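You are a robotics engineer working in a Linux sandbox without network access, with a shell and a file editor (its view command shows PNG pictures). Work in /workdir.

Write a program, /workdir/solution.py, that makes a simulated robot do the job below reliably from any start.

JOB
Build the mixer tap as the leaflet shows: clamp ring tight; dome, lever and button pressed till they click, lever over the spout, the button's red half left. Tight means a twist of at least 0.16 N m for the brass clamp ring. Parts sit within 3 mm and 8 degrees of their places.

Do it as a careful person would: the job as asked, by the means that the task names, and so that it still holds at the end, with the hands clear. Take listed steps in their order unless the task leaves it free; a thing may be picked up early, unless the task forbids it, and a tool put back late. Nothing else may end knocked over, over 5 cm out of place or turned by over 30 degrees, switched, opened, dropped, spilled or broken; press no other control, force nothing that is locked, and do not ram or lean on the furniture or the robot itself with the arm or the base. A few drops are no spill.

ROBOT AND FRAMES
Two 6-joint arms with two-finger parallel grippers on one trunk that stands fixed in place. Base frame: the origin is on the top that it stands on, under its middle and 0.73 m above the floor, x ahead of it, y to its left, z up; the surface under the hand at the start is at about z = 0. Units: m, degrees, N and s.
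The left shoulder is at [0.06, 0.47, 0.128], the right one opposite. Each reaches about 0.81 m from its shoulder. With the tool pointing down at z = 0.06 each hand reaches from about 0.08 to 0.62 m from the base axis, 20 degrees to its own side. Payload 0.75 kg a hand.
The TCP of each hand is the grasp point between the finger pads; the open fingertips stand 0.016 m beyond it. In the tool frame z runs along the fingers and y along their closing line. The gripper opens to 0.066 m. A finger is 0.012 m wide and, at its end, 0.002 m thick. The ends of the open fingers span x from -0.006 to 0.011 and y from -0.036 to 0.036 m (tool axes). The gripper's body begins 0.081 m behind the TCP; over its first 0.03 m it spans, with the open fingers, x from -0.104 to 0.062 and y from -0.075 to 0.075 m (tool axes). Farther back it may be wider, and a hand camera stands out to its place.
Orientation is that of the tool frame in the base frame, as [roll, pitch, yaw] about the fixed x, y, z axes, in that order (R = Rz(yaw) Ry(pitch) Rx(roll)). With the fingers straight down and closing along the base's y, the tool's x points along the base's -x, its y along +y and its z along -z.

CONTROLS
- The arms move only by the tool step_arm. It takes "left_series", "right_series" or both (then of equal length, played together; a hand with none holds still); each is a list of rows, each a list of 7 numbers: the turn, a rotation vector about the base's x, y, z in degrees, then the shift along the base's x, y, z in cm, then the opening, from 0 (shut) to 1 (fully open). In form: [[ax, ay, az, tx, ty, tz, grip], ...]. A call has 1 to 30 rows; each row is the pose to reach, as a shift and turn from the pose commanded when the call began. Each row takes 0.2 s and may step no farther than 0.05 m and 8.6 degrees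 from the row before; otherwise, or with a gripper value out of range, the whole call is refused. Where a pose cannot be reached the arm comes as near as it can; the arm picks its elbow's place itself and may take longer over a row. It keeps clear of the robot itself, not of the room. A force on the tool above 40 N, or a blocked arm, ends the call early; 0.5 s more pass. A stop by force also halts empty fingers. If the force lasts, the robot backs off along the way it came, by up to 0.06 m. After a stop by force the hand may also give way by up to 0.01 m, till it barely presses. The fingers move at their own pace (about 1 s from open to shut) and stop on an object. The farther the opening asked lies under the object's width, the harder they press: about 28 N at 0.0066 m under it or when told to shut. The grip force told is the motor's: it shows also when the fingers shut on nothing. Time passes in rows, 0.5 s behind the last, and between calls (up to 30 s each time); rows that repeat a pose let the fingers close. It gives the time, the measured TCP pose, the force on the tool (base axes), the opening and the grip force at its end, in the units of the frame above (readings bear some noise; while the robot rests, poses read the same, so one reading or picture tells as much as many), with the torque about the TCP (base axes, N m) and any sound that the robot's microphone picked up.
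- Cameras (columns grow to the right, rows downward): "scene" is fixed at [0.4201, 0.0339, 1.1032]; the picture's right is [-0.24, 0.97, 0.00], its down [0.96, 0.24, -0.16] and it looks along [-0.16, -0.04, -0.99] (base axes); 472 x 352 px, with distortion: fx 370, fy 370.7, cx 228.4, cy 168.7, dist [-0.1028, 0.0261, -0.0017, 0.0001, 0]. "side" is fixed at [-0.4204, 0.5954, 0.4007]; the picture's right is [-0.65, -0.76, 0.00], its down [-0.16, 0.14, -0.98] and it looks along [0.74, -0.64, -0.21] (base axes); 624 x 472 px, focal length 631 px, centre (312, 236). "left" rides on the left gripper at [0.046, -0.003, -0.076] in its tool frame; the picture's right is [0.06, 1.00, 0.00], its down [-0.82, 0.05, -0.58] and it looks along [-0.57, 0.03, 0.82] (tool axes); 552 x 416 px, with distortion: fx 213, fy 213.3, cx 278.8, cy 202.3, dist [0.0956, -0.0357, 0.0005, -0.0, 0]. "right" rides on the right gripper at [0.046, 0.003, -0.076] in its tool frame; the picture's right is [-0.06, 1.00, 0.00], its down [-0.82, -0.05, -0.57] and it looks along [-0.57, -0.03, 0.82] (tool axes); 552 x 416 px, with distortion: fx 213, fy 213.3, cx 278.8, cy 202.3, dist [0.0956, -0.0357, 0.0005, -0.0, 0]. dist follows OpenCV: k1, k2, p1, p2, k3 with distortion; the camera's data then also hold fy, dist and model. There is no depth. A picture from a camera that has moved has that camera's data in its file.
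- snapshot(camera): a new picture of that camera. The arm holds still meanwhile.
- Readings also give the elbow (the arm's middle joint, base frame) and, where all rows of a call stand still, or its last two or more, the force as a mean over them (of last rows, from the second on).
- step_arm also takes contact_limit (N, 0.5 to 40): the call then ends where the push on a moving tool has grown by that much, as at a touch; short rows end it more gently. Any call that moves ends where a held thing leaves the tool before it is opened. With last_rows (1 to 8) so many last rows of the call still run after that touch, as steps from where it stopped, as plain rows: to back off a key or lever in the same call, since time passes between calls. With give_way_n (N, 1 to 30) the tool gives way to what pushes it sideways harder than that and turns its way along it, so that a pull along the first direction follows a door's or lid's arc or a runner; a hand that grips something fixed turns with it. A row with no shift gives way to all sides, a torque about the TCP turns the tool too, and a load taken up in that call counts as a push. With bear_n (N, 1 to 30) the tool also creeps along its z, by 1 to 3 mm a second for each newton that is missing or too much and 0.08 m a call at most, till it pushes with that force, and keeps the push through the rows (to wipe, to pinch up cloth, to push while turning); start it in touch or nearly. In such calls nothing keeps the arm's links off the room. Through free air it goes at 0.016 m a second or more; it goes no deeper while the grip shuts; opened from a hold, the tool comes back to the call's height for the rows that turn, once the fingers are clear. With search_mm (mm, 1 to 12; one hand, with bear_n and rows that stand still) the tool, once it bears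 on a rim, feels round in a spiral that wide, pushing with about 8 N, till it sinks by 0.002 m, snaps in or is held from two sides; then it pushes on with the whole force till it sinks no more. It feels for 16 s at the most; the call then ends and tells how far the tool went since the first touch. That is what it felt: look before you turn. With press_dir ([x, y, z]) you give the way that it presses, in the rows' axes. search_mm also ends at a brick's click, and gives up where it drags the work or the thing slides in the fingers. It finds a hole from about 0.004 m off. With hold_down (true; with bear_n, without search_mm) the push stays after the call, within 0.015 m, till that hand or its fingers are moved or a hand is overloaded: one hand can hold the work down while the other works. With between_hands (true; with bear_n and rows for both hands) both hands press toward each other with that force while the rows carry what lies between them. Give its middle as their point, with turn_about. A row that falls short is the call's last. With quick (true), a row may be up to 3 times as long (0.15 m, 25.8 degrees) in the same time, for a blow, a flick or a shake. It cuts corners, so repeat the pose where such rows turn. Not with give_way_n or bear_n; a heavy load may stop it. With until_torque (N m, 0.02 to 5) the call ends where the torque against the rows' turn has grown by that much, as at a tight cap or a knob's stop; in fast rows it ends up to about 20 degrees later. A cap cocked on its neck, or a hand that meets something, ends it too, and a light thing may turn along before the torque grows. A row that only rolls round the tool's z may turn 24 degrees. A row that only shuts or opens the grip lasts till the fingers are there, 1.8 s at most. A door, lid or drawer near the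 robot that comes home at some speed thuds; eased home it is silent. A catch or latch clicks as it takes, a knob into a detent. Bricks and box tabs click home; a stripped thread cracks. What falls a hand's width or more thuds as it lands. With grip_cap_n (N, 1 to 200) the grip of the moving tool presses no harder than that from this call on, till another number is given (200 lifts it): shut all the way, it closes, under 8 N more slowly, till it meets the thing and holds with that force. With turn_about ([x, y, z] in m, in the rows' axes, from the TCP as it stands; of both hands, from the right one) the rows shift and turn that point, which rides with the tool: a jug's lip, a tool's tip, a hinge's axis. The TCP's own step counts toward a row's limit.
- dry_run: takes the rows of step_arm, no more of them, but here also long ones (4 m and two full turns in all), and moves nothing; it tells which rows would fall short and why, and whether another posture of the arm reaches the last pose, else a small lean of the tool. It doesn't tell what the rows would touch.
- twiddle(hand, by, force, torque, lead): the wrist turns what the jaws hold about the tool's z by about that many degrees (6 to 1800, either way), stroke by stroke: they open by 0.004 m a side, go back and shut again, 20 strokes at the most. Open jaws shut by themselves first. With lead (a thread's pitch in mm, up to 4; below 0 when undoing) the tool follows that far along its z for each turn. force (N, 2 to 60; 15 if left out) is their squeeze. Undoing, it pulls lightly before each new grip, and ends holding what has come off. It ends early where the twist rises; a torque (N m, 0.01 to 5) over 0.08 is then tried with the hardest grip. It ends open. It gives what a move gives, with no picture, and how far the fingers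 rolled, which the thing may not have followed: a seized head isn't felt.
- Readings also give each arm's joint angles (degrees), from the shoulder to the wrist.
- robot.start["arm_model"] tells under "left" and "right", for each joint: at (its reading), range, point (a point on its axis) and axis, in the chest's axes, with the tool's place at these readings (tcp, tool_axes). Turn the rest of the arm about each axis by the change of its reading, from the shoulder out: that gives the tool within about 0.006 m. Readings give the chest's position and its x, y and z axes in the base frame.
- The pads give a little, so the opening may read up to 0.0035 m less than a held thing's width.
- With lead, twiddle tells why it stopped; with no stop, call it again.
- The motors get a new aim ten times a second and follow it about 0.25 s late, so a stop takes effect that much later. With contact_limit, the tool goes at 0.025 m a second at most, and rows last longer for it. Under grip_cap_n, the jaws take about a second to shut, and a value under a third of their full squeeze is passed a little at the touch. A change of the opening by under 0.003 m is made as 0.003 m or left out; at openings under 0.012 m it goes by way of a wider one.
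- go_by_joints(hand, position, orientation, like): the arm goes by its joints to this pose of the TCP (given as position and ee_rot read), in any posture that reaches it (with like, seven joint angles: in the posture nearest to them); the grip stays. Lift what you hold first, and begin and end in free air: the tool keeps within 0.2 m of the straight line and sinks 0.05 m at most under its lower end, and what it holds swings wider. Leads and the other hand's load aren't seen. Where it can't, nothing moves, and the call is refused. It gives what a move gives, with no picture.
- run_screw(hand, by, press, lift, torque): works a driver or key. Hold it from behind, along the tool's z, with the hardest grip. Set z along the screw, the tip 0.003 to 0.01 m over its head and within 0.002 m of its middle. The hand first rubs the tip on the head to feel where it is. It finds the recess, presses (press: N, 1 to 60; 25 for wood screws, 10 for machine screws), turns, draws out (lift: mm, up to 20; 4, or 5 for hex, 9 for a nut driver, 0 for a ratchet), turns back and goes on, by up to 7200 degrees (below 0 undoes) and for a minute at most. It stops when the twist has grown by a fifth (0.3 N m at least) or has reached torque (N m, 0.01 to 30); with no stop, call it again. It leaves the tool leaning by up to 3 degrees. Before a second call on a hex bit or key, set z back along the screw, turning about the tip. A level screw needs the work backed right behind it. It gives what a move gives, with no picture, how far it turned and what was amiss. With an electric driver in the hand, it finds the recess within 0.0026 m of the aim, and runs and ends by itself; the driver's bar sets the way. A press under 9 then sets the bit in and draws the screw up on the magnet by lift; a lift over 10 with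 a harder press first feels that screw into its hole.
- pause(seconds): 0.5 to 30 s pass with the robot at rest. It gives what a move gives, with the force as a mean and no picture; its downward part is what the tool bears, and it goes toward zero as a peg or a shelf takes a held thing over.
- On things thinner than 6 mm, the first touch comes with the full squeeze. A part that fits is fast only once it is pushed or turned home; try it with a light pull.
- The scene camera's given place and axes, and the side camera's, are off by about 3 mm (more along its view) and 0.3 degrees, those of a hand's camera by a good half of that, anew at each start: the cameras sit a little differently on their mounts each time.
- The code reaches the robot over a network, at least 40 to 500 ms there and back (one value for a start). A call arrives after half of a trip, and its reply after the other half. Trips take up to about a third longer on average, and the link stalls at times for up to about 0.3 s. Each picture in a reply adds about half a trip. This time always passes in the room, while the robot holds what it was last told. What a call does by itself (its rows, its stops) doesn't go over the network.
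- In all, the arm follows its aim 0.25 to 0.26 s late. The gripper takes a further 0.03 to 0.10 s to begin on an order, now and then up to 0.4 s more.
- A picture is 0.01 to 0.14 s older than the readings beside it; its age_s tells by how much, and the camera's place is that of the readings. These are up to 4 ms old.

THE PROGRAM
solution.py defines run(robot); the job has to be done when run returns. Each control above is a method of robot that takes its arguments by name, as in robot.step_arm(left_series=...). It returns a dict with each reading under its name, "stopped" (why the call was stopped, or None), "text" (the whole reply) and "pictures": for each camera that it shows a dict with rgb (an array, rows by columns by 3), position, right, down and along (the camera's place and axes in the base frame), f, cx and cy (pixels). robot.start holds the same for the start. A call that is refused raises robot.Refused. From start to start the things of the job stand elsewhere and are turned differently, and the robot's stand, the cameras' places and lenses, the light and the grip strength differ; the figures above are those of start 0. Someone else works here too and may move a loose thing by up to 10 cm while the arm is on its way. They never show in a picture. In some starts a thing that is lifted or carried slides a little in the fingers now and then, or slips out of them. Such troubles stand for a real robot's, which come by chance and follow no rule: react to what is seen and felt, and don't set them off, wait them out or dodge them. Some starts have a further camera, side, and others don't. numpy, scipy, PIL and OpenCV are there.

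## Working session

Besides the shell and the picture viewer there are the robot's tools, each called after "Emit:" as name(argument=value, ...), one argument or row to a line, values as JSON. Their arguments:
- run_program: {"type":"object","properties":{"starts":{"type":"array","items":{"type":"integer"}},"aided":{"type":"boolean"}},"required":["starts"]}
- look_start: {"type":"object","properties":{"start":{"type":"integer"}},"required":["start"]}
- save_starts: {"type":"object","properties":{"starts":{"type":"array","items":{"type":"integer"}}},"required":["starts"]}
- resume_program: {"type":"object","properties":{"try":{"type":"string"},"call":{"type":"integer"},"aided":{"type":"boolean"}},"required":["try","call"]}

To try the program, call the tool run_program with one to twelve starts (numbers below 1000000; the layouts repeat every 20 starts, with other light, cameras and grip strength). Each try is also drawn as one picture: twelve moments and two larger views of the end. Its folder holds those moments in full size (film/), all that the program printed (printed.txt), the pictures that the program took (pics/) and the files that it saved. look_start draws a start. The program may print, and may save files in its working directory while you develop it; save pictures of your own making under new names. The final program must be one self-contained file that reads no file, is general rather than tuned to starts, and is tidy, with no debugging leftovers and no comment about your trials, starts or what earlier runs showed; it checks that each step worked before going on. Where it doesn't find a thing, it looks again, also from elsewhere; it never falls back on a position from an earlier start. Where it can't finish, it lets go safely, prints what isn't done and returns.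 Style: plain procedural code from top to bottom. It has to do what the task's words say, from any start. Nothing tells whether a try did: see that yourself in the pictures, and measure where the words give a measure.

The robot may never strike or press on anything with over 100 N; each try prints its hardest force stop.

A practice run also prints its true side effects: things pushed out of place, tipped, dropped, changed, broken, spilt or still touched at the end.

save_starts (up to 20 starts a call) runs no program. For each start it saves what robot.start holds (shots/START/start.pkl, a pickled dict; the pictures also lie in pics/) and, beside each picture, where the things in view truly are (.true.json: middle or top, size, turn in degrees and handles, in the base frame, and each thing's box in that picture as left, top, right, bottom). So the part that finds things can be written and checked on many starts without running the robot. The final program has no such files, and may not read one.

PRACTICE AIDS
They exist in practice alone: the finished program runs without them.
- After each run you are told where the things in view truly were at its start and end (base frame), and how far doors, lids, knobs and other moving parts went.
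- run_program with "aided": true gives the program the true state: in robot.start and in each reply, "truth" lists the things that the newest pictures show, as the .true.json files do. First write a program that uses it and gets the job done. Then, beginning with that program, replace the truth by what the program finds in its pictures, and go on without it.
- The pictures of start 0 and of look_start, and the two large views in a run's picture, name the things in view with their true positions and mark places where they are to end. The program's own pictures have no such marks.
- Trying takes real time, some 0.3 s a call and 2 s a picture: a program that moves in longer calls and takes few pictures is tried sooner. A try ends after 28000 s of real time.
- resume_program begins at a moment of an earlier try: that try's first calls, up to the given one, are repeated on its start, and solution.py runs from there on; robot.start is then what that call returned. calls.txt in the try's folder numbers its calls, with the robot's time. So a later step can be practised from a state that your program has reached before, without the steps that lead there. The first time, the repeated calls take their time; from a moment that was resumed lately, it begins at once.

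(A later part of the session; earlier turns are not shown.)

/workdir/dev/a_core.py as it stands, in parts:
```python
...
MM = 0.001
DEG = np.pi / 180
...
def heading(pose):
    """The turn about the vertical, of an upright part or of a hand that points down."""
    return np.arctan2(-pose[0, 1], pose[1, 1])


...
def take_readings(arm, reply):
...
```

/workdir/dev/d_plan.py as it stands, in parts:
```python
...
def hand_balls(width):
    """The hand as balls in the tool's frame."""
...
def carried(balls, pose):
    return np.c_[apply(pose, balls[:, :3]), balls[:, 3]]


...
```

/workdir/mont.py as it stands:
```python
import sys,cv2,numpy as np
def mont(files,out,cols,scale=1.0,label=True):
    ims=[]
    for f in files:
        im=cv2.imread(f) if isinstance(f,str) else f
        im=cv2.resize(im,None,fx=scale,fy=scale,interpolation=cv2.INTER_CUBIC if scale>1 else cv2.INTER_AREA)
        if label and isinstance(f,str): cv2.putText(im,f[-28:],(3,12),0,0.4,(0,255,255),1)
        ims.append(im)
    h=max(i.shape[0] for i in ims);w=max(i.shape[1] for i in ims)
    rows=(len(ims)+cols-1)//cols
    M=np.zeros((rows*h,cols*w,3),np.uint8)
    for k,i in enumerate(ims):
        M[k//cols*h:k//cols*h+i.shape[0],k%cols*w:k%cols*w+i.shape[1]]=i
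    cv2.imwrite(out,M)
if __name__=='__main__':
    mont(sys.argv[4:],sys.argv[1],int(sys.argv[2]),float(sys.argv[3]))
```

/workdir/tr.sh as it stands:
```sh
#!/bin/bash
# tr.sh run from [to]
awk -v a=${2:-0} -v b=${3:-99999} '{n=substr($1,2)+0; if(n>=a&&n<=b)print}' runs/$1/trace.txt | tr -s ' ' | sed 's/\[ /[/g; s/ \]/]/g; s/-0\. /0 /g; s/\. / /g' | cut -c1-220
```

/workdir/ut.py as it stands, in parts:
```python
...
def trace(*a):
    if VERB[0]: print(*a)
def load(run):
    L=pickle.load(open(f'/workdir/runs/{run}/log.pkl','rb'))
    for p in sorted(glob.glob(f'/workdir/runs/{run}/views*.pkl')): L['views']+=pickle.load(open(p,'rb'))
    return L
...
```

```bash
cd /workdir && grep -c "hand out of reach" runs/*/trace.txt | grep -v ":0"; grep -h "hand out of reach" runs/0[23]*/trace.txt | sed 's/.*(row [0-9]*: //; s/;.*//' | sort | uniq -c; cat > t28.py <<'E'
from ut import *
for d in sorted(glob.glob('runs/0[23]*')):
    if not os.path.exists(d+'/log.pkl') or 'hand out of reach' not in open(d+'/trace.txt').read(): continue
    L=pickle.load(open(d+'/log.pkl','rb'));room=list(L['rooms'].values())[-1][1]
    for c,n,k,r in L['log']:
        if 'hand out of reach' in r['text']:
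            arm=room['arms']['right_series' in k];take_readings(arm,r);p=arm['read'];sh=arm['points'][1]
            B=carried(hand_balls(arm['width']),p);B[:,:2]-=sh[:2];g=np.hypot(*B[:,:2].T)-B[:,3]
            low=B[:,2]-B[:,3]<.2
            print(d[5:],c,arm['name'],(p[:3,3]-sh*[1,1,0])/MM,'yaw %.0f'%(heading(p)/DEG),arm['joints']/DEG,'nearest',hand_balls(arm['width'])[g.argmin()]/MM,'%.0f at z %.0f'%(g.min()/MM,B[g.argmin(),2]/MM))
print(arm['points']/MM)
E
python3 t28.py
```

```text
runs/010_start32/trace.txt:15
runs/024_start84/trace.txt:11
runs/027_start119/trace.txt:5
runs/028_start124/trace.txt:27
runs/028_start126/trace.txt:1
runs/038_start231/trace.txt:8
     32 joint 1 at its end (1 is at the shoulder)
      3 joint 6 at its end (1 is at the shoulder)
      9 the arm can't take that pose from this posture
      8 the arm would meet the robot's body
028_start124 528 left [-253.2   32.7  113.4] yaw 152 [-175.5  -23.6  137.     4.6   53.6  -26.1] nearest [   0.    0. -220.   42.] 163 at z 327
028_start124 529 left [-253.8   32.9  114.3] yaw 152 [-175.3  -23.4  136.6    4.2   54.   -26.1] nearest [   0.    0. -220.   42.] 165 at z 328
028_start124 530 left [-253.8   32.9  114.3] yaw 152 [-175.3  -23.4  136.6    4.2   54.   -26.1] nearest [   0.    0. -220.   42.] 165 at z 328
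028_start124 610 left [-243.   -43.6  111.3] yaw -139 [175.2 -25.8 139.5  -8.3  52.7  41.1] nearest [   0.    0. -220.   42.] 151 at z 323
028_start124 616 right [-185.9   67.8  165. ] yaw -22 [154.4 -24.4 126.7   5.6  85.4 175.1] nearest [ -84.  -10. -108.   20.] 108 at z 283
028_start124 639 left [-252.    21.3  100.1] yaw 150 [-175.4  -17.8  134.1    0.3   58.3  -25.9] nearest [ 48.   0. -84.  15.] 188 at z 179
028_start124 641 left [-252.    21.3  100.1] yaw 150 [-175.4  -17.8  134.1    0.3   58.3  -26.1] nearest [ 48.   0. -84.  15.] 188 at z 180
028_start124 642 left [-252.2   20.8  100.2] yaw 149 [-175.5  -17.8  134.1    0.3   58.3  -26.8] nearest [ 48.   0. -84.  15.] 188 at z 180
028_start124 643 left [-252.2   20.7  100.2] yaw 149 [-175.2  -17.8  134.1   -0.1   58.3  -26.2] nearest [ 48.   0. -84.  15.] 188 at z 180
028_start124 646 left [-214.1  -24.3  124.7] yaw -135 [-174.8  -31.3  140.4  -14.3   62.1   55.5] nearest [   0.    0. -220.   42.] 133 at z 336
028_start124 647 left [-214.2  -24.4  126.8] yaw -137 [-175.2  -31.9  140.5  -13.9   61.9   53.1] nearest [   0.    0. -220.   42.] 131 at z 338
028_start124 648 left [-214.1  -24.1  126.6] yaw -138 [-175.2  -31.9  140.5  -13.7   61.9   52. ] nearest [   0.    0. -220.   42.] 131 at z 338
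028_start124 649 left [-213.6  -23.5  126.7] yaw -140 [-175.4  -32.   140.5  -13.3   61.9   50.1] nearest [   0.    0. -220.   42.] 130 at z 339
028_start124 650 left [-213.4  -23.3  127.2] yaw -140 [-175.2  -32.4  140.6  -13.5   61.7   49.8] nearest [   0.    0. -220.   42.] 129 at z 339
028_start124 651 left [-213.4  -23.3  127.2] yaw -140 [-175.2  -32.4  140.6  -13.5   61.7   49.8] nearest [   0.    0. -220.   42.] 129 at z 339
028_start124 652 left [-213.3  -22.9  127. ] yaw -141 [-175.3  -32.4  140.6  -13.2   61.7   48.6] nearest [   0.    0. -220.   42.] 129 at z 339
028_start124 653 left [-213.4  -24.   127.4] yaw -141 [-175.4  -32.6  140.7  -13.4   61.6   48.4] nearest [   0.    0. -220.   42.] 128 at z 339
028_start124 654 left [-213.6  -23.6  127.5] yaw -142 [-175.2  -32.6  140.7  -13.6   61.6   48. ] nearest [   0.    0. -220.   42.] 128 at z 339
028_start124 655 left [-213.5  -23.6  127.5] yaw -142 [-175.2  -32.6  140.7  -13.6   61.6   47.8] nearest [   0.    0. -220.   42.] 128 at z 339
028_start124 656 left [-213.5  -24.3  127.5] yaw -143 [-175.3  -32.6  140.7  -13.6   61.6   47. ] nearest [   0.    0. -220.   42.] 128 at z 339
028_start124 657 left [-213.5  -24.4  127.5] yaw -143 [-175.3  -32.6  140.7  -13.6   61.6   47. ] nearest [   0.    0. -220.   42.] 128 at z 339
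028_start124 658 left [-213.5  -24.   127.6] yaw -144 [-175.1  -32.6  140.7  -13.7   61.7   46.5] nearest [   0.    0. -220.   42.] 128 at z 339
028_start124 659 left [-212.8  -24.2  129.3] yaw -144 [-175.3  -33.2  140.9  -13.7   61.7   45.3] nearest [   0.    0. -220.   42.] 126 at z 340
028_start124 660 left [-213.   -24.3  129.5] yaw -145 [-175.2  -33.2  140.9  -13.9   61.7   45.1] nearest [   0.    0. -220.   42.] 126 at z 340
028_start124 661 left [-212.9  -24.5  129.4] yaw -145 [-175.3  -33.2  140.9  -13.7   61.7   44.4] nearest [   0.    0. -220.   42.] 126 at z 340
028_start124 662 left [-212.8  -25.1  129.3] yaw -145 [-175.3  -33.2  140.9  -13.9   61.7   44.3] nearest [   0.    0. -220.   42.] 126 at z 340
028_start124 664 left [-212.9  -24.9  129.8] yaw -145 [-175.3  -33.4  140.9  -13.9   61.7   44.3] nearest [   0.    0. -220.   42.] 125 at z 340
028_start126 406 left [-243.1  -15.1  185.3] yaw -21 [175.1 -31.2 128.3   1.8  68.2 152.7] nearest [ -84.   10. -108.   20.] 122 at z 269
038_start231 127 left [  96.  -113.8   60. ] yaw -15 [ 45.9 -22.5 147.5   3.3  65.9  29.5] nearest [ 24.  56. -34.   0.] 109 at z 101
038_start231 136 left [  96.9 -112.8   57.3] yaw -15 [ 45.1 -21.8 147.7   3.5  65.3  28.1] nearest [ 24.  56. -34.   0.] 110 at z 98
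038_start231 145 left [  95.6 -115.5   59.6] yaw -15 [ 46.1 -22.1 147.3   3.6  65.8  29.4] nearest [ 24.  56. -34.   0.] 110 at z 100
038_start231 154 left [  95.8 -114.    64.1] yaw -16 [ 45.7 -22.9 146.9   3.5  67.1  28.6] nearest [ 24.  56. -34.   0.] 110 at z 105
038_start231 211 left [  97.8 -112.5   59.3] yaw -15 [ 45.1 -22.2 147.4   3.2  65.8  28.3] nearest [ 24.  56. -34.   0.] 111 at z 100
038_start231 220 left [  97.6 -110.9   66. ] yaw -15 [ 45.  -23.7 147.    3.   67.5  28.5] nearest [ 24.  56. -34.   0.] 109 at z 107
038_start231 229 left [  96.6 -113.4   54.6] yaw -16 [ 45.6 -21.4 148.    3.3  64.5  28.6] nearest [ 24.  56. -34.   0.] 110 at z 95
038_start231 238 left [  96.7 -113.    64. ] yaw -15 [ 45.3 -23.3 147.1   3.3  66.9  28.8] nearest [ 24.  56. -34.   0.] 110 at z 105
[[ 60.  469.9  80.1]
 [ 60.  469.9 128.1]
 [ 20.7 474.9 431.4]
 [215.5 450.1 469.3]
 [312.9 437.8 488.3]
 [311.5 437.9 383.5]]
```

```bash
cd /workdir && ls runs/038_start231/film | head -20; python3 mont.py v/a.png 3 0.7 runs/038_start231/film/0[4-9]*.png 2>/dev/null || ls runs/038_start231/film
```

```text
00_0s.png
01_20s.png
02_45s.png
03_106s.png
04_134s.png
05_169s.png
06_213s.png
07_269s.png
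08_318s.png
09_409s.png
10_484s.png
11_603s.png
```

```bash
cd /workdir && ./tr.sh 038_start238 362 900 | grep -v "sight\|plan\|lead\|guide\|>>" | cut -c1-130 | sed 's/yaw -*0 //; s/ERR/E/; s/true //'
```

```text
[362] STEP button
[365] inspect button 0: 1.57 45: 1.18 45: 1.12 45: 1.08 45: 1.07 E [0.5 0 -0.] | [98 -140 0.] tilt 0
[368] inspect button 0: 3.07 45: 2.36 45: 2.33 45: 2.25 45: 1.97 E [0.1 -0.3 -0.] yaw -1 | [98 -140 0.] tilt 0
[382] held 0.838 [0.2 0.8 -0.6 0.3 0 1.8] E [-0.1 -1.3 -0.1] yaw 1 | [98 -139 42.] tilt 1
[391] inspect button 0: 1.37 45: 1.19 45: 1.18 45: 1.13 45: 1.09 E [0.7 -1.4 0.] yaw 1 | [-182 -112 0.] tilt 0
[393] inspect button 0: 2.81 45: 2.41 45: 2.27 45: 2.23 45: 2.17 E [0.8 -2 0.] | [-182 -112 0.] tilt 0
[414] held 0.766 [-0.1 -0.2 0.3 0.2 -0.1 0.7] E [1 -0.1 -0.8] yaw -1 | [-183 -109 41.] tilt 1
[415] SETBACK button stopped in row 7 (left hand): the held thing left the tool; the commanded pose is now the measured one
[419] inspect button 
[425] inspect button 0: 1.38 45: 1.20 45: 1.16 45: 1.08 45: 1.08 E [0.4 -2.4 0.] | [-189 -167 0.] tilt 0
[427] inspect button 0: 2.89 45: 2.39 45: 2.20 45: 2.15 45: 1.88 E [0.6 -2.6 0.] | [-189 -167 0.] tilt 0
[448] held 0.84 [0 0.6 -2.1 0.1 -0.1 0.5] E [0.9 -1 -1.4] | [-189 -164 37.] tilt 1
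[450] SETBACK button stopped in row 1 (left hand): the held thing left the tool; the commanded pose is now the measured one
[454] inspect button 45: 1.35 0: 1.31 45: 1.26 45: 1.14 45: 0.94 E [1.4 1.2 0.2] | tilt 45
[459] inspect button 45: 2.64 45: 2.47 0: 2.19 45: 2.13 45: 1.84 E [1.4 -2 0.2] | tilt 45
[471] held 0.707 [0.3 0.2 0.1 -0.3 0.1 0.] E [0.3 -1.6 -0.2] | tilt 45
[479] inspect button 0: 1.49 45: 1.23 45: 1.19 45: 1.09 45: 1.08 E [0.8 0 -0.] yaw 1 | [118 -354 0.] tilt 0
[481] inspect button 0: 3.00 45: 2.41 45: 2.39 45: 2.15 45: 2.15 E [0.5 -0.2 -0.] | [118 -354 0.] tilt 0
[495] held 0.562 [0.1 0.1 -0.5 0.2 -0.2 -0.2] E [0.7 -0.6 0.1] | [117 -353 44.] tilt 0
[498] held 0.638 [0 -0.1 -0.6 -0.2 0.1 -0.3] E [-0.2 -0.6 -0.4] yaw -1 | [-2 3 189.] tilt 0
[501] held 0.67 [0 0 -0.5 -0.1 0 -0.1] E [-0.3 -1 -0.2] | [1 0 170.] tilt 1
[513] held 0.745 [-0.1 -0.1 0.6 -0.3 0.2 -0.5] E [0.2 -0.9 0.5] | [0 1 163.] tilt 1
[513] dip 0.1638 4.4
[517] held 0.679 [-0.1 -0.1 0.7 -0.3 0.2 -0.5] E [-0.2 -0.7 0.6] yaw -1 | [1 0 170.] tilt 0
[527] held 0.66 [-0.2 -0.1 0.9 -0.3 0.3 -0.2] E [-0.2 -0.4 0.4] yaw -1 | [0 1 163.5] tilt 0
[527] dip 0.1641 4.4
[530] held 0.67 [-0.1 -0.2 0.7 -0.4 0.2 -0.4] E [-0.7 -1.2 0.5] yaw -1 | [1 1 169.] tilt 0
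[540] held 0.698 [-0.1 -0.1 0.4 -0.1 0.1 -0.1] E [-0.3 -1 -0.1] yaw -1 | [1 2 164.] tilt 0
[540] dip 0.1636 6.6
[543] held 0.736 [-0.1 -0.2 0.6 -0.3 0.2 -0.3] E [-0.7 -0.9 0.2] | [2 2 168.5] tilt 1
[552] held 0.651 [-0.2 -0.1 0.9 -0.3 0.3 -0.4] E [-0.8 -1 0.5] | [0 2 163.5] tilt 1
[552] dip 0.1636 5.8
[555] held 0.698 [-0.2 -0.2 0.7 -0.4 0.3 -0.2] E [-0.8 -0.9 0.4] yaw -1 | [0 1 169.] tilt 0
[570] held 0.67 [-0.2 -0.2 0.6 -0.2 0.1 -0.] E [0.1 -0.5 -0.6] | [1 2 165.] tilt 0
[570] dip 0.1643 5.1
[573] held 0.66 [-0.3 -0.3 0.6 -0.4 0.3 -0.3] E [-0.5 -0.8 -0.2] yaw -1 | [0 2 170.5] tilt 1
[581] held 0.67 [-0.2 -0.2 0.8 -0.1 0.1 -0.1] E [-0.3 -0.7 -0.] yaw -1 | [2 1 164.] tilt 0
[581] dip 0.1638 4.1
[584] held 0.651 [-0.2 -0.3 0.7 -0.2 0.1 -0.1] E [-0.6 -0.9 0.2] yaw -1 | [1 1 170.] tilt 0
[595] held 0.66 [-0.2 -0.2 0.9 -0.1 0.1 0.] E [-0.3 -1.3 0.] | [3 3 165.] tilt 1
[595] dip 0.1647 4.9
[599] held 0.708 [-0.2 -0.3 1.3 -0.3 0.2 -0.2] E [0.2 -0.6 0.1] yaw -1 | [2 2 168.5] tilt 1
[611] held 0.604 [-0.3 -0.3 0.7 -0.3 0.3 -0.1] E [-0.6 -0.7 -0.3] | [0 -1 160.5] tilt 1
[611] dip 0.16 3.0
[612] sunk 0.1603
[618] on tap 0.823 0.743 [-0.4 -0.8 2.6 0.2 -0.1 1.] E [-0.5 -0.8 0.6] | [0 0 161.] tilt 0
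[630] pressed 0.1605 3
[631] STEP waste rod
[634] inspect waste rod 0: 1.58 E [-0.1 -0.8 0.] | [80 -200 4.] tilt 0
[650] held 0.492 [-0.1 -0.5 0.7 -0.3 0.1 -0.] E [1.2 -1.3 -0.3] | [81 -201 54.] tilt 1
[652] held 0.468 [0.8 1.1 0 0.6 -0.5 -0.] E [0.5 -1.6 1.] | [48 0 84.5] tilt 4
[660] held 0.532 [2 -0.9 0.6 -0.6 -1.2 0.] E [0.8 -2.2 1.4] | [50 1 62.5] tilt 3
[670] held 0.589 [3 -3.6 0.6 -2.3 -1.9 0.1] E [2.2 -3.9 1.2] | [49 4 62.] tilt 3
[670] dip 0.0634 5.7
[679] held 0.611 [-0.4 1.4 -0.2 0.8 0.2 0.] E [1.1 -2.7 0.8] | [48 5 70.] tilt 4
[687] held 0.589 [0.9 -1.6 0 -1.1 -0.6 0.] E [2.9 -4.2 1.1] | [49 6 62.] tilt 4
[687] dip 0.0633 4.5
[693] held 0.512 [0.4 1.3 -0.1 0.7 -0.3 0.] E [1.8 -2.7 0.6] | [48 8 68.5] tilt 4
[703] held 0.629 [1.2 -0.6 -0.1 -0.4 -0.8 0.] E [1.8 -3.8 1.3] | [49 4 62.] tilt 3
[703] dip 0.0632 5.4
[712] held 0.54 [-1.1 2.1 -0.5 1.3 0.7 -0.] E [0.9 -2 0.8] | [48 5 64.5] tilt 4
[720] held 0.629 [1.4 -0.7 -0.1 -0.5 -1 0.1] E [1.9 -3.6 1.] | [49 4 62.] tilt 3
[720] dip 0.0634 7.9
[724] held 0.627 [0 1 -0.1 0.5 0 -0.] E [1 -2.3 0.9] | [47 6 66.5] tilt 4
[728] held 0.621 [1.8 -2.7 0 -1.7 -1.1 0.1] E [2.1 -4.4 1.2] | [49 5 62.] tilt 3
[728] dip 0.0631 4.9
[732] held 0.584 [0.4 0.8 -0.2 0.5 -0.4 0.] E [1.8 -2.5 1.3] | [47 8 67.5] tilt 4
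[740] held 0.621 [1.3 -1.2 -0.1 -0.8 -0.9 0.] E [2 -2.7 0.8] | [49 3 62.] tilt 3
[740] dip 0.0631 4.5
[747] held 0.627 [-0.8 2.7 -0.6 1.7 0.4 -0.] E [0.7 -1.2 0.5] | [48 5 66.5] tilt 3
[762] held 0.492 [-0.1 0.1 -0.2 0 0.1 -0.] E [1.1 -2.5 1.] | [52 4 62.] tilt 2
[762] dip 0.063 4.6
[768] held 0.563 [-0.2 2.1 -0.4 1.3 0 0.] E [1.1 -1.8 0.4] | [51 5 65.5] tilt 2
[782] held 0.581 [1.4 -0.4 -0.1 -0.3 -1 0.1] E [1.5 -2.9 1.1] | [48 3 62.] tilt 3
[782] dip 0.063 4.6
[787] held 0.579 [0 1.7 -0.4 1.1 -0.1 -0.] E [0.3 -1.3 0.8] | [47 3 68.5] tilt 3
[797] held 0.548 [2.2 -1.9 0 -1.2 -1.4 0.] E [1.6 -4 1.1] | [49 6 62.] tilt 2
[797] dip 0.0633 4.5
[800] held 0.528 [0.3 1.4 -0.4 0.9 -0.3 0.] E [1.2 -1.7 0.3] | [45 6 65.5] tilt 3
[815] held 0.532 [-0.4 0.2 0.4 0.1 0.2 -0.] E [0.8 -1.7 1.5] | [51 1 50.] tilt 2
[815] dip 0.0516 -1.1
[817] sunk 0.0353
[822] on tap 0.995 0.0 E [0 0 0.] | [50 0 18.] tilt 0
```

```bash
cd /workdir && ls && wc -l dev/*.py && cat dev/d_plan.py
```

```text
H.pkl
S.pkl
ba0.py
ba1.py
dev
dims.py
ed.py
fin.sh
fing.py
fit0.py
fr.py
fr2.py
fr3.py
geo.py
lg.py
lint.py
m1.py
mk.sh
mont.py
old
ov.py
pics
pm.py
pp.py
res.py
rod.sh
runs
shots
solution.py
start0
sv.py
t1.py
t10.py
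t11.py
t11b.py
t12.py
t13.py
t14.py
t15.py
t16.py
t17.py
t18.py
t19.py
t2.py
t20.py
t21.py
t22.py
t23.py
t24.py
t25.py
t26.py
t27.py
t28.py
t3.py
t4.py
t5.py
t6.py
t7.py
t8.py
t9.py
tr.sh
ut.py
v
x0.py
x1.py
x2.py
x3.py
x4.py
   514 dev/a_core.py
   164 dev/b_model.py
    58 dev/c_motion.py
   175 dev/d_plan.py
   282 dev/e_find.py
   738 dev/g_steps.py
    38 dev/m1.py
    32 dev/m2.py
    75 dev/z_dbg.py
  2076 total


# ---------------------------------------------------------------- keeping clear

def block(frame, x, y, half_x, half_y, rounding, top):
    """An obstacle that stands on the table: a box with rounded corners."""
    return [*apply(frame, [x, y, 0])[:2], heading(frame), half_x, half_y, rounding, top]


def robot_blocks(arms, base=np.eye(4)):
    """The table, the camera mast with its foot, and the arms' bases."""
    mast = [block(base, 0, 0, 0, 0, 0.052, 0.06), block(base, 0, 0, 0, 0, 0.035, 0.105),
            block(base, -0.08, 0, 0.075, 0, 0.025, 1)]
    bases = [block(base, *arm["points"][0][:2], 0, 0, 0.1, 0.2) for arm in arms]
    return [block(base, 0, 0, 9, 9, 0, 0)] + mast + bases


def tap_blocks(tap):
    """The board, the spout, the body, the rod's tube, and the walls behind and beside the table."""
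    return [block(tap, -0.02, 0, 0.085, 0.1, 0, BOARD_TOP), block(tap, -0.07, 0, 0.048, 0.015, 0, 0.082),
            block(tap, 0, 0, 0, 0, 0.0275, 0.1), block(tap, 0.05, 0, 0, 0, 0.007, 0.06),
            block(tap, 1.4, 0, 1, 9, 0, 9), block(tap, 0, -1.71, 9, 1, 0, 9)]


def obstacles(room, without=None):
    blocks = room["fixtures"] + room["stands"]
    for name, pose in room["places"].items():
        if name != without:
            blocks += outline_blocks(PARTS[name]["model"], pose)
    return np.array(blocks)


def outline_blocks(model, pose):
    if tilt(pose) > 15 * DEG:
        corners = apply(pose, model["corners"])
        (x, y), (long, wide), angle = cv2.minAreaRect(corners[:, :2].astype(np.float32))
        return [[x, y, angle * DEG, long / 2, wide / 2, 0, corners[:, 2].max()]]
    blocks = [block(pose, 0, 0, 0, 0, radius, pose[2, 3] + top + 3 * MM) for radius, _, top in model["walls"]]
    return blocks + [block(pose, 0, slab[:, 0].mean(), slab[:, 1].max(), np.ptp(slab[:, 0]) / 2, 0,
                           pose[2, 3] + slab[:, 3].max()) for slab in model["slabs"]]


def gaps(blocks, balls):
    """How near some balls (x, y, z, radius) come to each obstacle."""
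    x, y, yaw, half_x, half_y, rounding, top = blocks.T
    east, north = balls[:, :1] - x, balls[:, 1:2] - y
    along = np.abs(east * np.cos(yaw) + north * np.sin(yaw)) - half_x
    across = np.abs(north * np.cos(yaw) - east * np.sin(yaw)) - half_y
    beside = np.hypot(np.maximum(along, 0), np.maximum(across, 0)) + np.minimum(np.maximum(along, across), 0)
    return (np.maximum(beside - rounding, balls[:, 2:3] - top) - balls[:, 3:]).min(0)


def hand_balls(width):
    """The hand as balls in the tool's frame."""
    balls = []
    for back in (0, 8, 16, 26, 38, 50, 65, 80):
        low, high, thick = (np.interp(back, [0, 50, 95], sizes) for sizes in ([-2, -24, -20], [9, 24, 20], [2, 23, 25]))
        balls += [[x, side * (width / MM / 2 + y), 16 - back, 0] for side in (-1, 1)
                  for x in np.linspace(low, high, 3 + back // 30) for y in (0.1 * back, thick)]
    balls += [[x, y, -96, 15] for x in (-12, 12) for y in range(-60, 61, 20)] + [[48, 0, -84, 15]]
    balls += [[x, y, -108, 20] for x in (-84, -55) for y in (-10, 10)] + [[0, 0, z, 42] for z in (-140, -180, -220)]
    return np.array(balls) * MM


def elbow_ball(arm, joints):
    out, swing = reach_out(joints)[0], -arm["side"] * joints[0]
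    upper_arm = 0.306 * np.array([out * np.cos(swing), out * np.sin(swing), np.sqrt(1 - out ** 2)])
    return np.array([[*(arm["points"][1] + upper_arm), 0.06]])


def carried(balls, pose):
    return np.c_[apply(pose, balls[:, :3]), balls[:, 3]]


def strain(arm, blocks, balls, pose, rise):
    """How awkward it is to take this pose and rise from it; infinite where it can't be done."""
    stretch = max(np.linalg.norm(to_wrist(arm, raised(pose, up))) for up in (0, rise))
    if stretch > 0.595:
        return np.inf
    placed, tips = carried(balls, pose), balls[:, 2] > 0
    tip_gaps = gaps(blocks, placed[tips]) + 2.5 * MM   # the fingertips may brush things
    near = min(gaps(blocks, placed[~tips]).min(), tip_gaps[blocks[:, 6] > placed[:, 2].min()].min(initial=1))
    joints = joints_for(arm, pose, 10 * DEG) if near > 2 * MM else None
    if joints is None or gaps(blocks, elbow_ball(arm, joints)).min() < 0:
        return np.inf
    troubles = [(stretch - 0.56) / 0.025, (0.02 - near) / 0.01, (0.007 - near) / 0.002,
                tilt(pose @ DOWN) / (28 * DEG), (60 - joints[4] / DEG) / 20, abs(joints[5]) / (330 * DEG)]
    return (np.maximum(troubles, 0) ** 2).sum()


def easiest(room, without, widths, grips, source, goals, arms=None):
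    """The least strain, and the arm, grip and goal that have it. Grips are tool poses in the part's frame;
    the source and each goal are a pose of the part and how far it has to rise there; widths are the
    openings before the grip, in it and after it."""
    blocks = obstacles(room, without)
    coming, holding, leaving = (hand_balls(min(0.066, width)) for width in np.broadcast_to(widths, 3))
    taking = np.vstack([coming, holding])
    best = (np.inf, None, None, None)
    for arm in arms or room["arms"]:
        known = {}
        for grip in grips:
            first = 0.4 * arm["parked"] + (strain(arm, blocks, taking, source[0] @ grip, source[1]) if source else 0)
            for goal, rise in goals:
                if first < best[0]:
                    key = tuple(np.rint((goal @ grip).ravel() * 999.7).astype(int))
                    if key not in known:
                        known[key] = strain(arm, blocks, leaving, goal @ grip, rise)
                    if first + known[key] < best[0]:
                        best = (first + known[key], arm, grip, goal)
    trace(*(["plan", best[1]["name"], best[0], "lean", tilt(best[2] @ DOWN) / DEG, "yaws", source and heading(source[0] @ best[2]) / DEG, heading(best[3] @ best[2]) / DEG] if best[1] else ["noplan"]))
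    return best


def within_reach(arm, pose):
    """The pose, leaning outward as far as it takes to reach it in comfort."""
    towards = bearing(arm, pose[:3, 3])
    for _ in range(20):
        if np.linalg.norm(to_wrist(arm, pose)) < 0.578:
            break
        pose = nudged(pose, np.array([0, 0, 0, np.sin(towards), -np.cos(towards), 0]) * 2 * DEG)
    return pose


def drawn_in(arm, pose):
    """A pose high up between this one and the shoulder."""
    towards = bearing(arm, pose[:3, 3])
    out = pose.copy()
    out[:3, 3] = arm["points"][1] + [0.31 * np.cos(towards), 0.31 * np.sin(towards), 0.11]
    return out


def travel(room, arm, pose, without=None):
    """Moves the hand to a pose by a way that is clear, once the other hand is out of it."""
    for other in room["arms"]:
        if other is not arm and not other["parked"]:
            park(room, other)
    go_round(room, arm, pose, without)
    arm["parked"] = False


def go_round(room, arm, pose, without=None):
    blocks, balls = obstacles(room, without), hand_balls(max(arm["width"], arm["grip"] * 0.066))
    if arm["held"]:
        corners = apply(arm["held"]["pose"], PARTS[arm["held"]["name"]]["model"]["corners"])
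        balls = np.vstack([balls, np.c_[corners, np.zeros(len(corners))]])
    here = true_pose(arm)
    wanted = min(0.015, *(gaps(blocks, carried(balls, end)).min() - 2 * MM for end in (here, pose)))
    top = max(here[2, 3], pose[2, 3])
    leaving = [[], [at_height(here, top)], [at_height(here, top + 0.05)], [drawn_in(arm, here)],
               [raised(here, 0.05), drawn_in(arm, here)]]
    arriving = [[], [at_height(pose, top)], [at_height(pose, top + 0.05)], [drawn_in(arm, pose)],
                [drawn_in(arm, pose), raised(pose, 0.05)]]
    widest, best = min(wanted, 2 * MM) - 1e-6, None
    for i, k in sorted(np.ndindex(5, 5), key=sum):
        route = [fine_joints(arm)] + [joints_for(arm, within_reach(arm, stop)) for stop in leaving[i] + arriving[k]]
        route.append(joints_for(arm, pose))
        if any(joints is None for joints in route):
            continue
        gap = min(gaps(blocks, carried(balls, true_pose(arm, read, a + (b - a) * count / 16))).min()
                  for a, b in zip(route, route[1:]) for count, read in enumerate(way_between(arm, a, b, 16)))
        if gap > widest:
            widest, best = gap, route
        if gap >= wanted:
            break
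    if best is None:
        raise Setback("no clear way")
    for joints in best[1:]:
        drive(arm, joints)


def park(room, arm):
    arm["grip"] = 1.0
    point = arm["points"][1] + [0.27, -0.03 * arm["side"], 0.14]
    go_round(room, arm, hand_down(point, bearing(arm, point)))
    arm["parked"] = True
```

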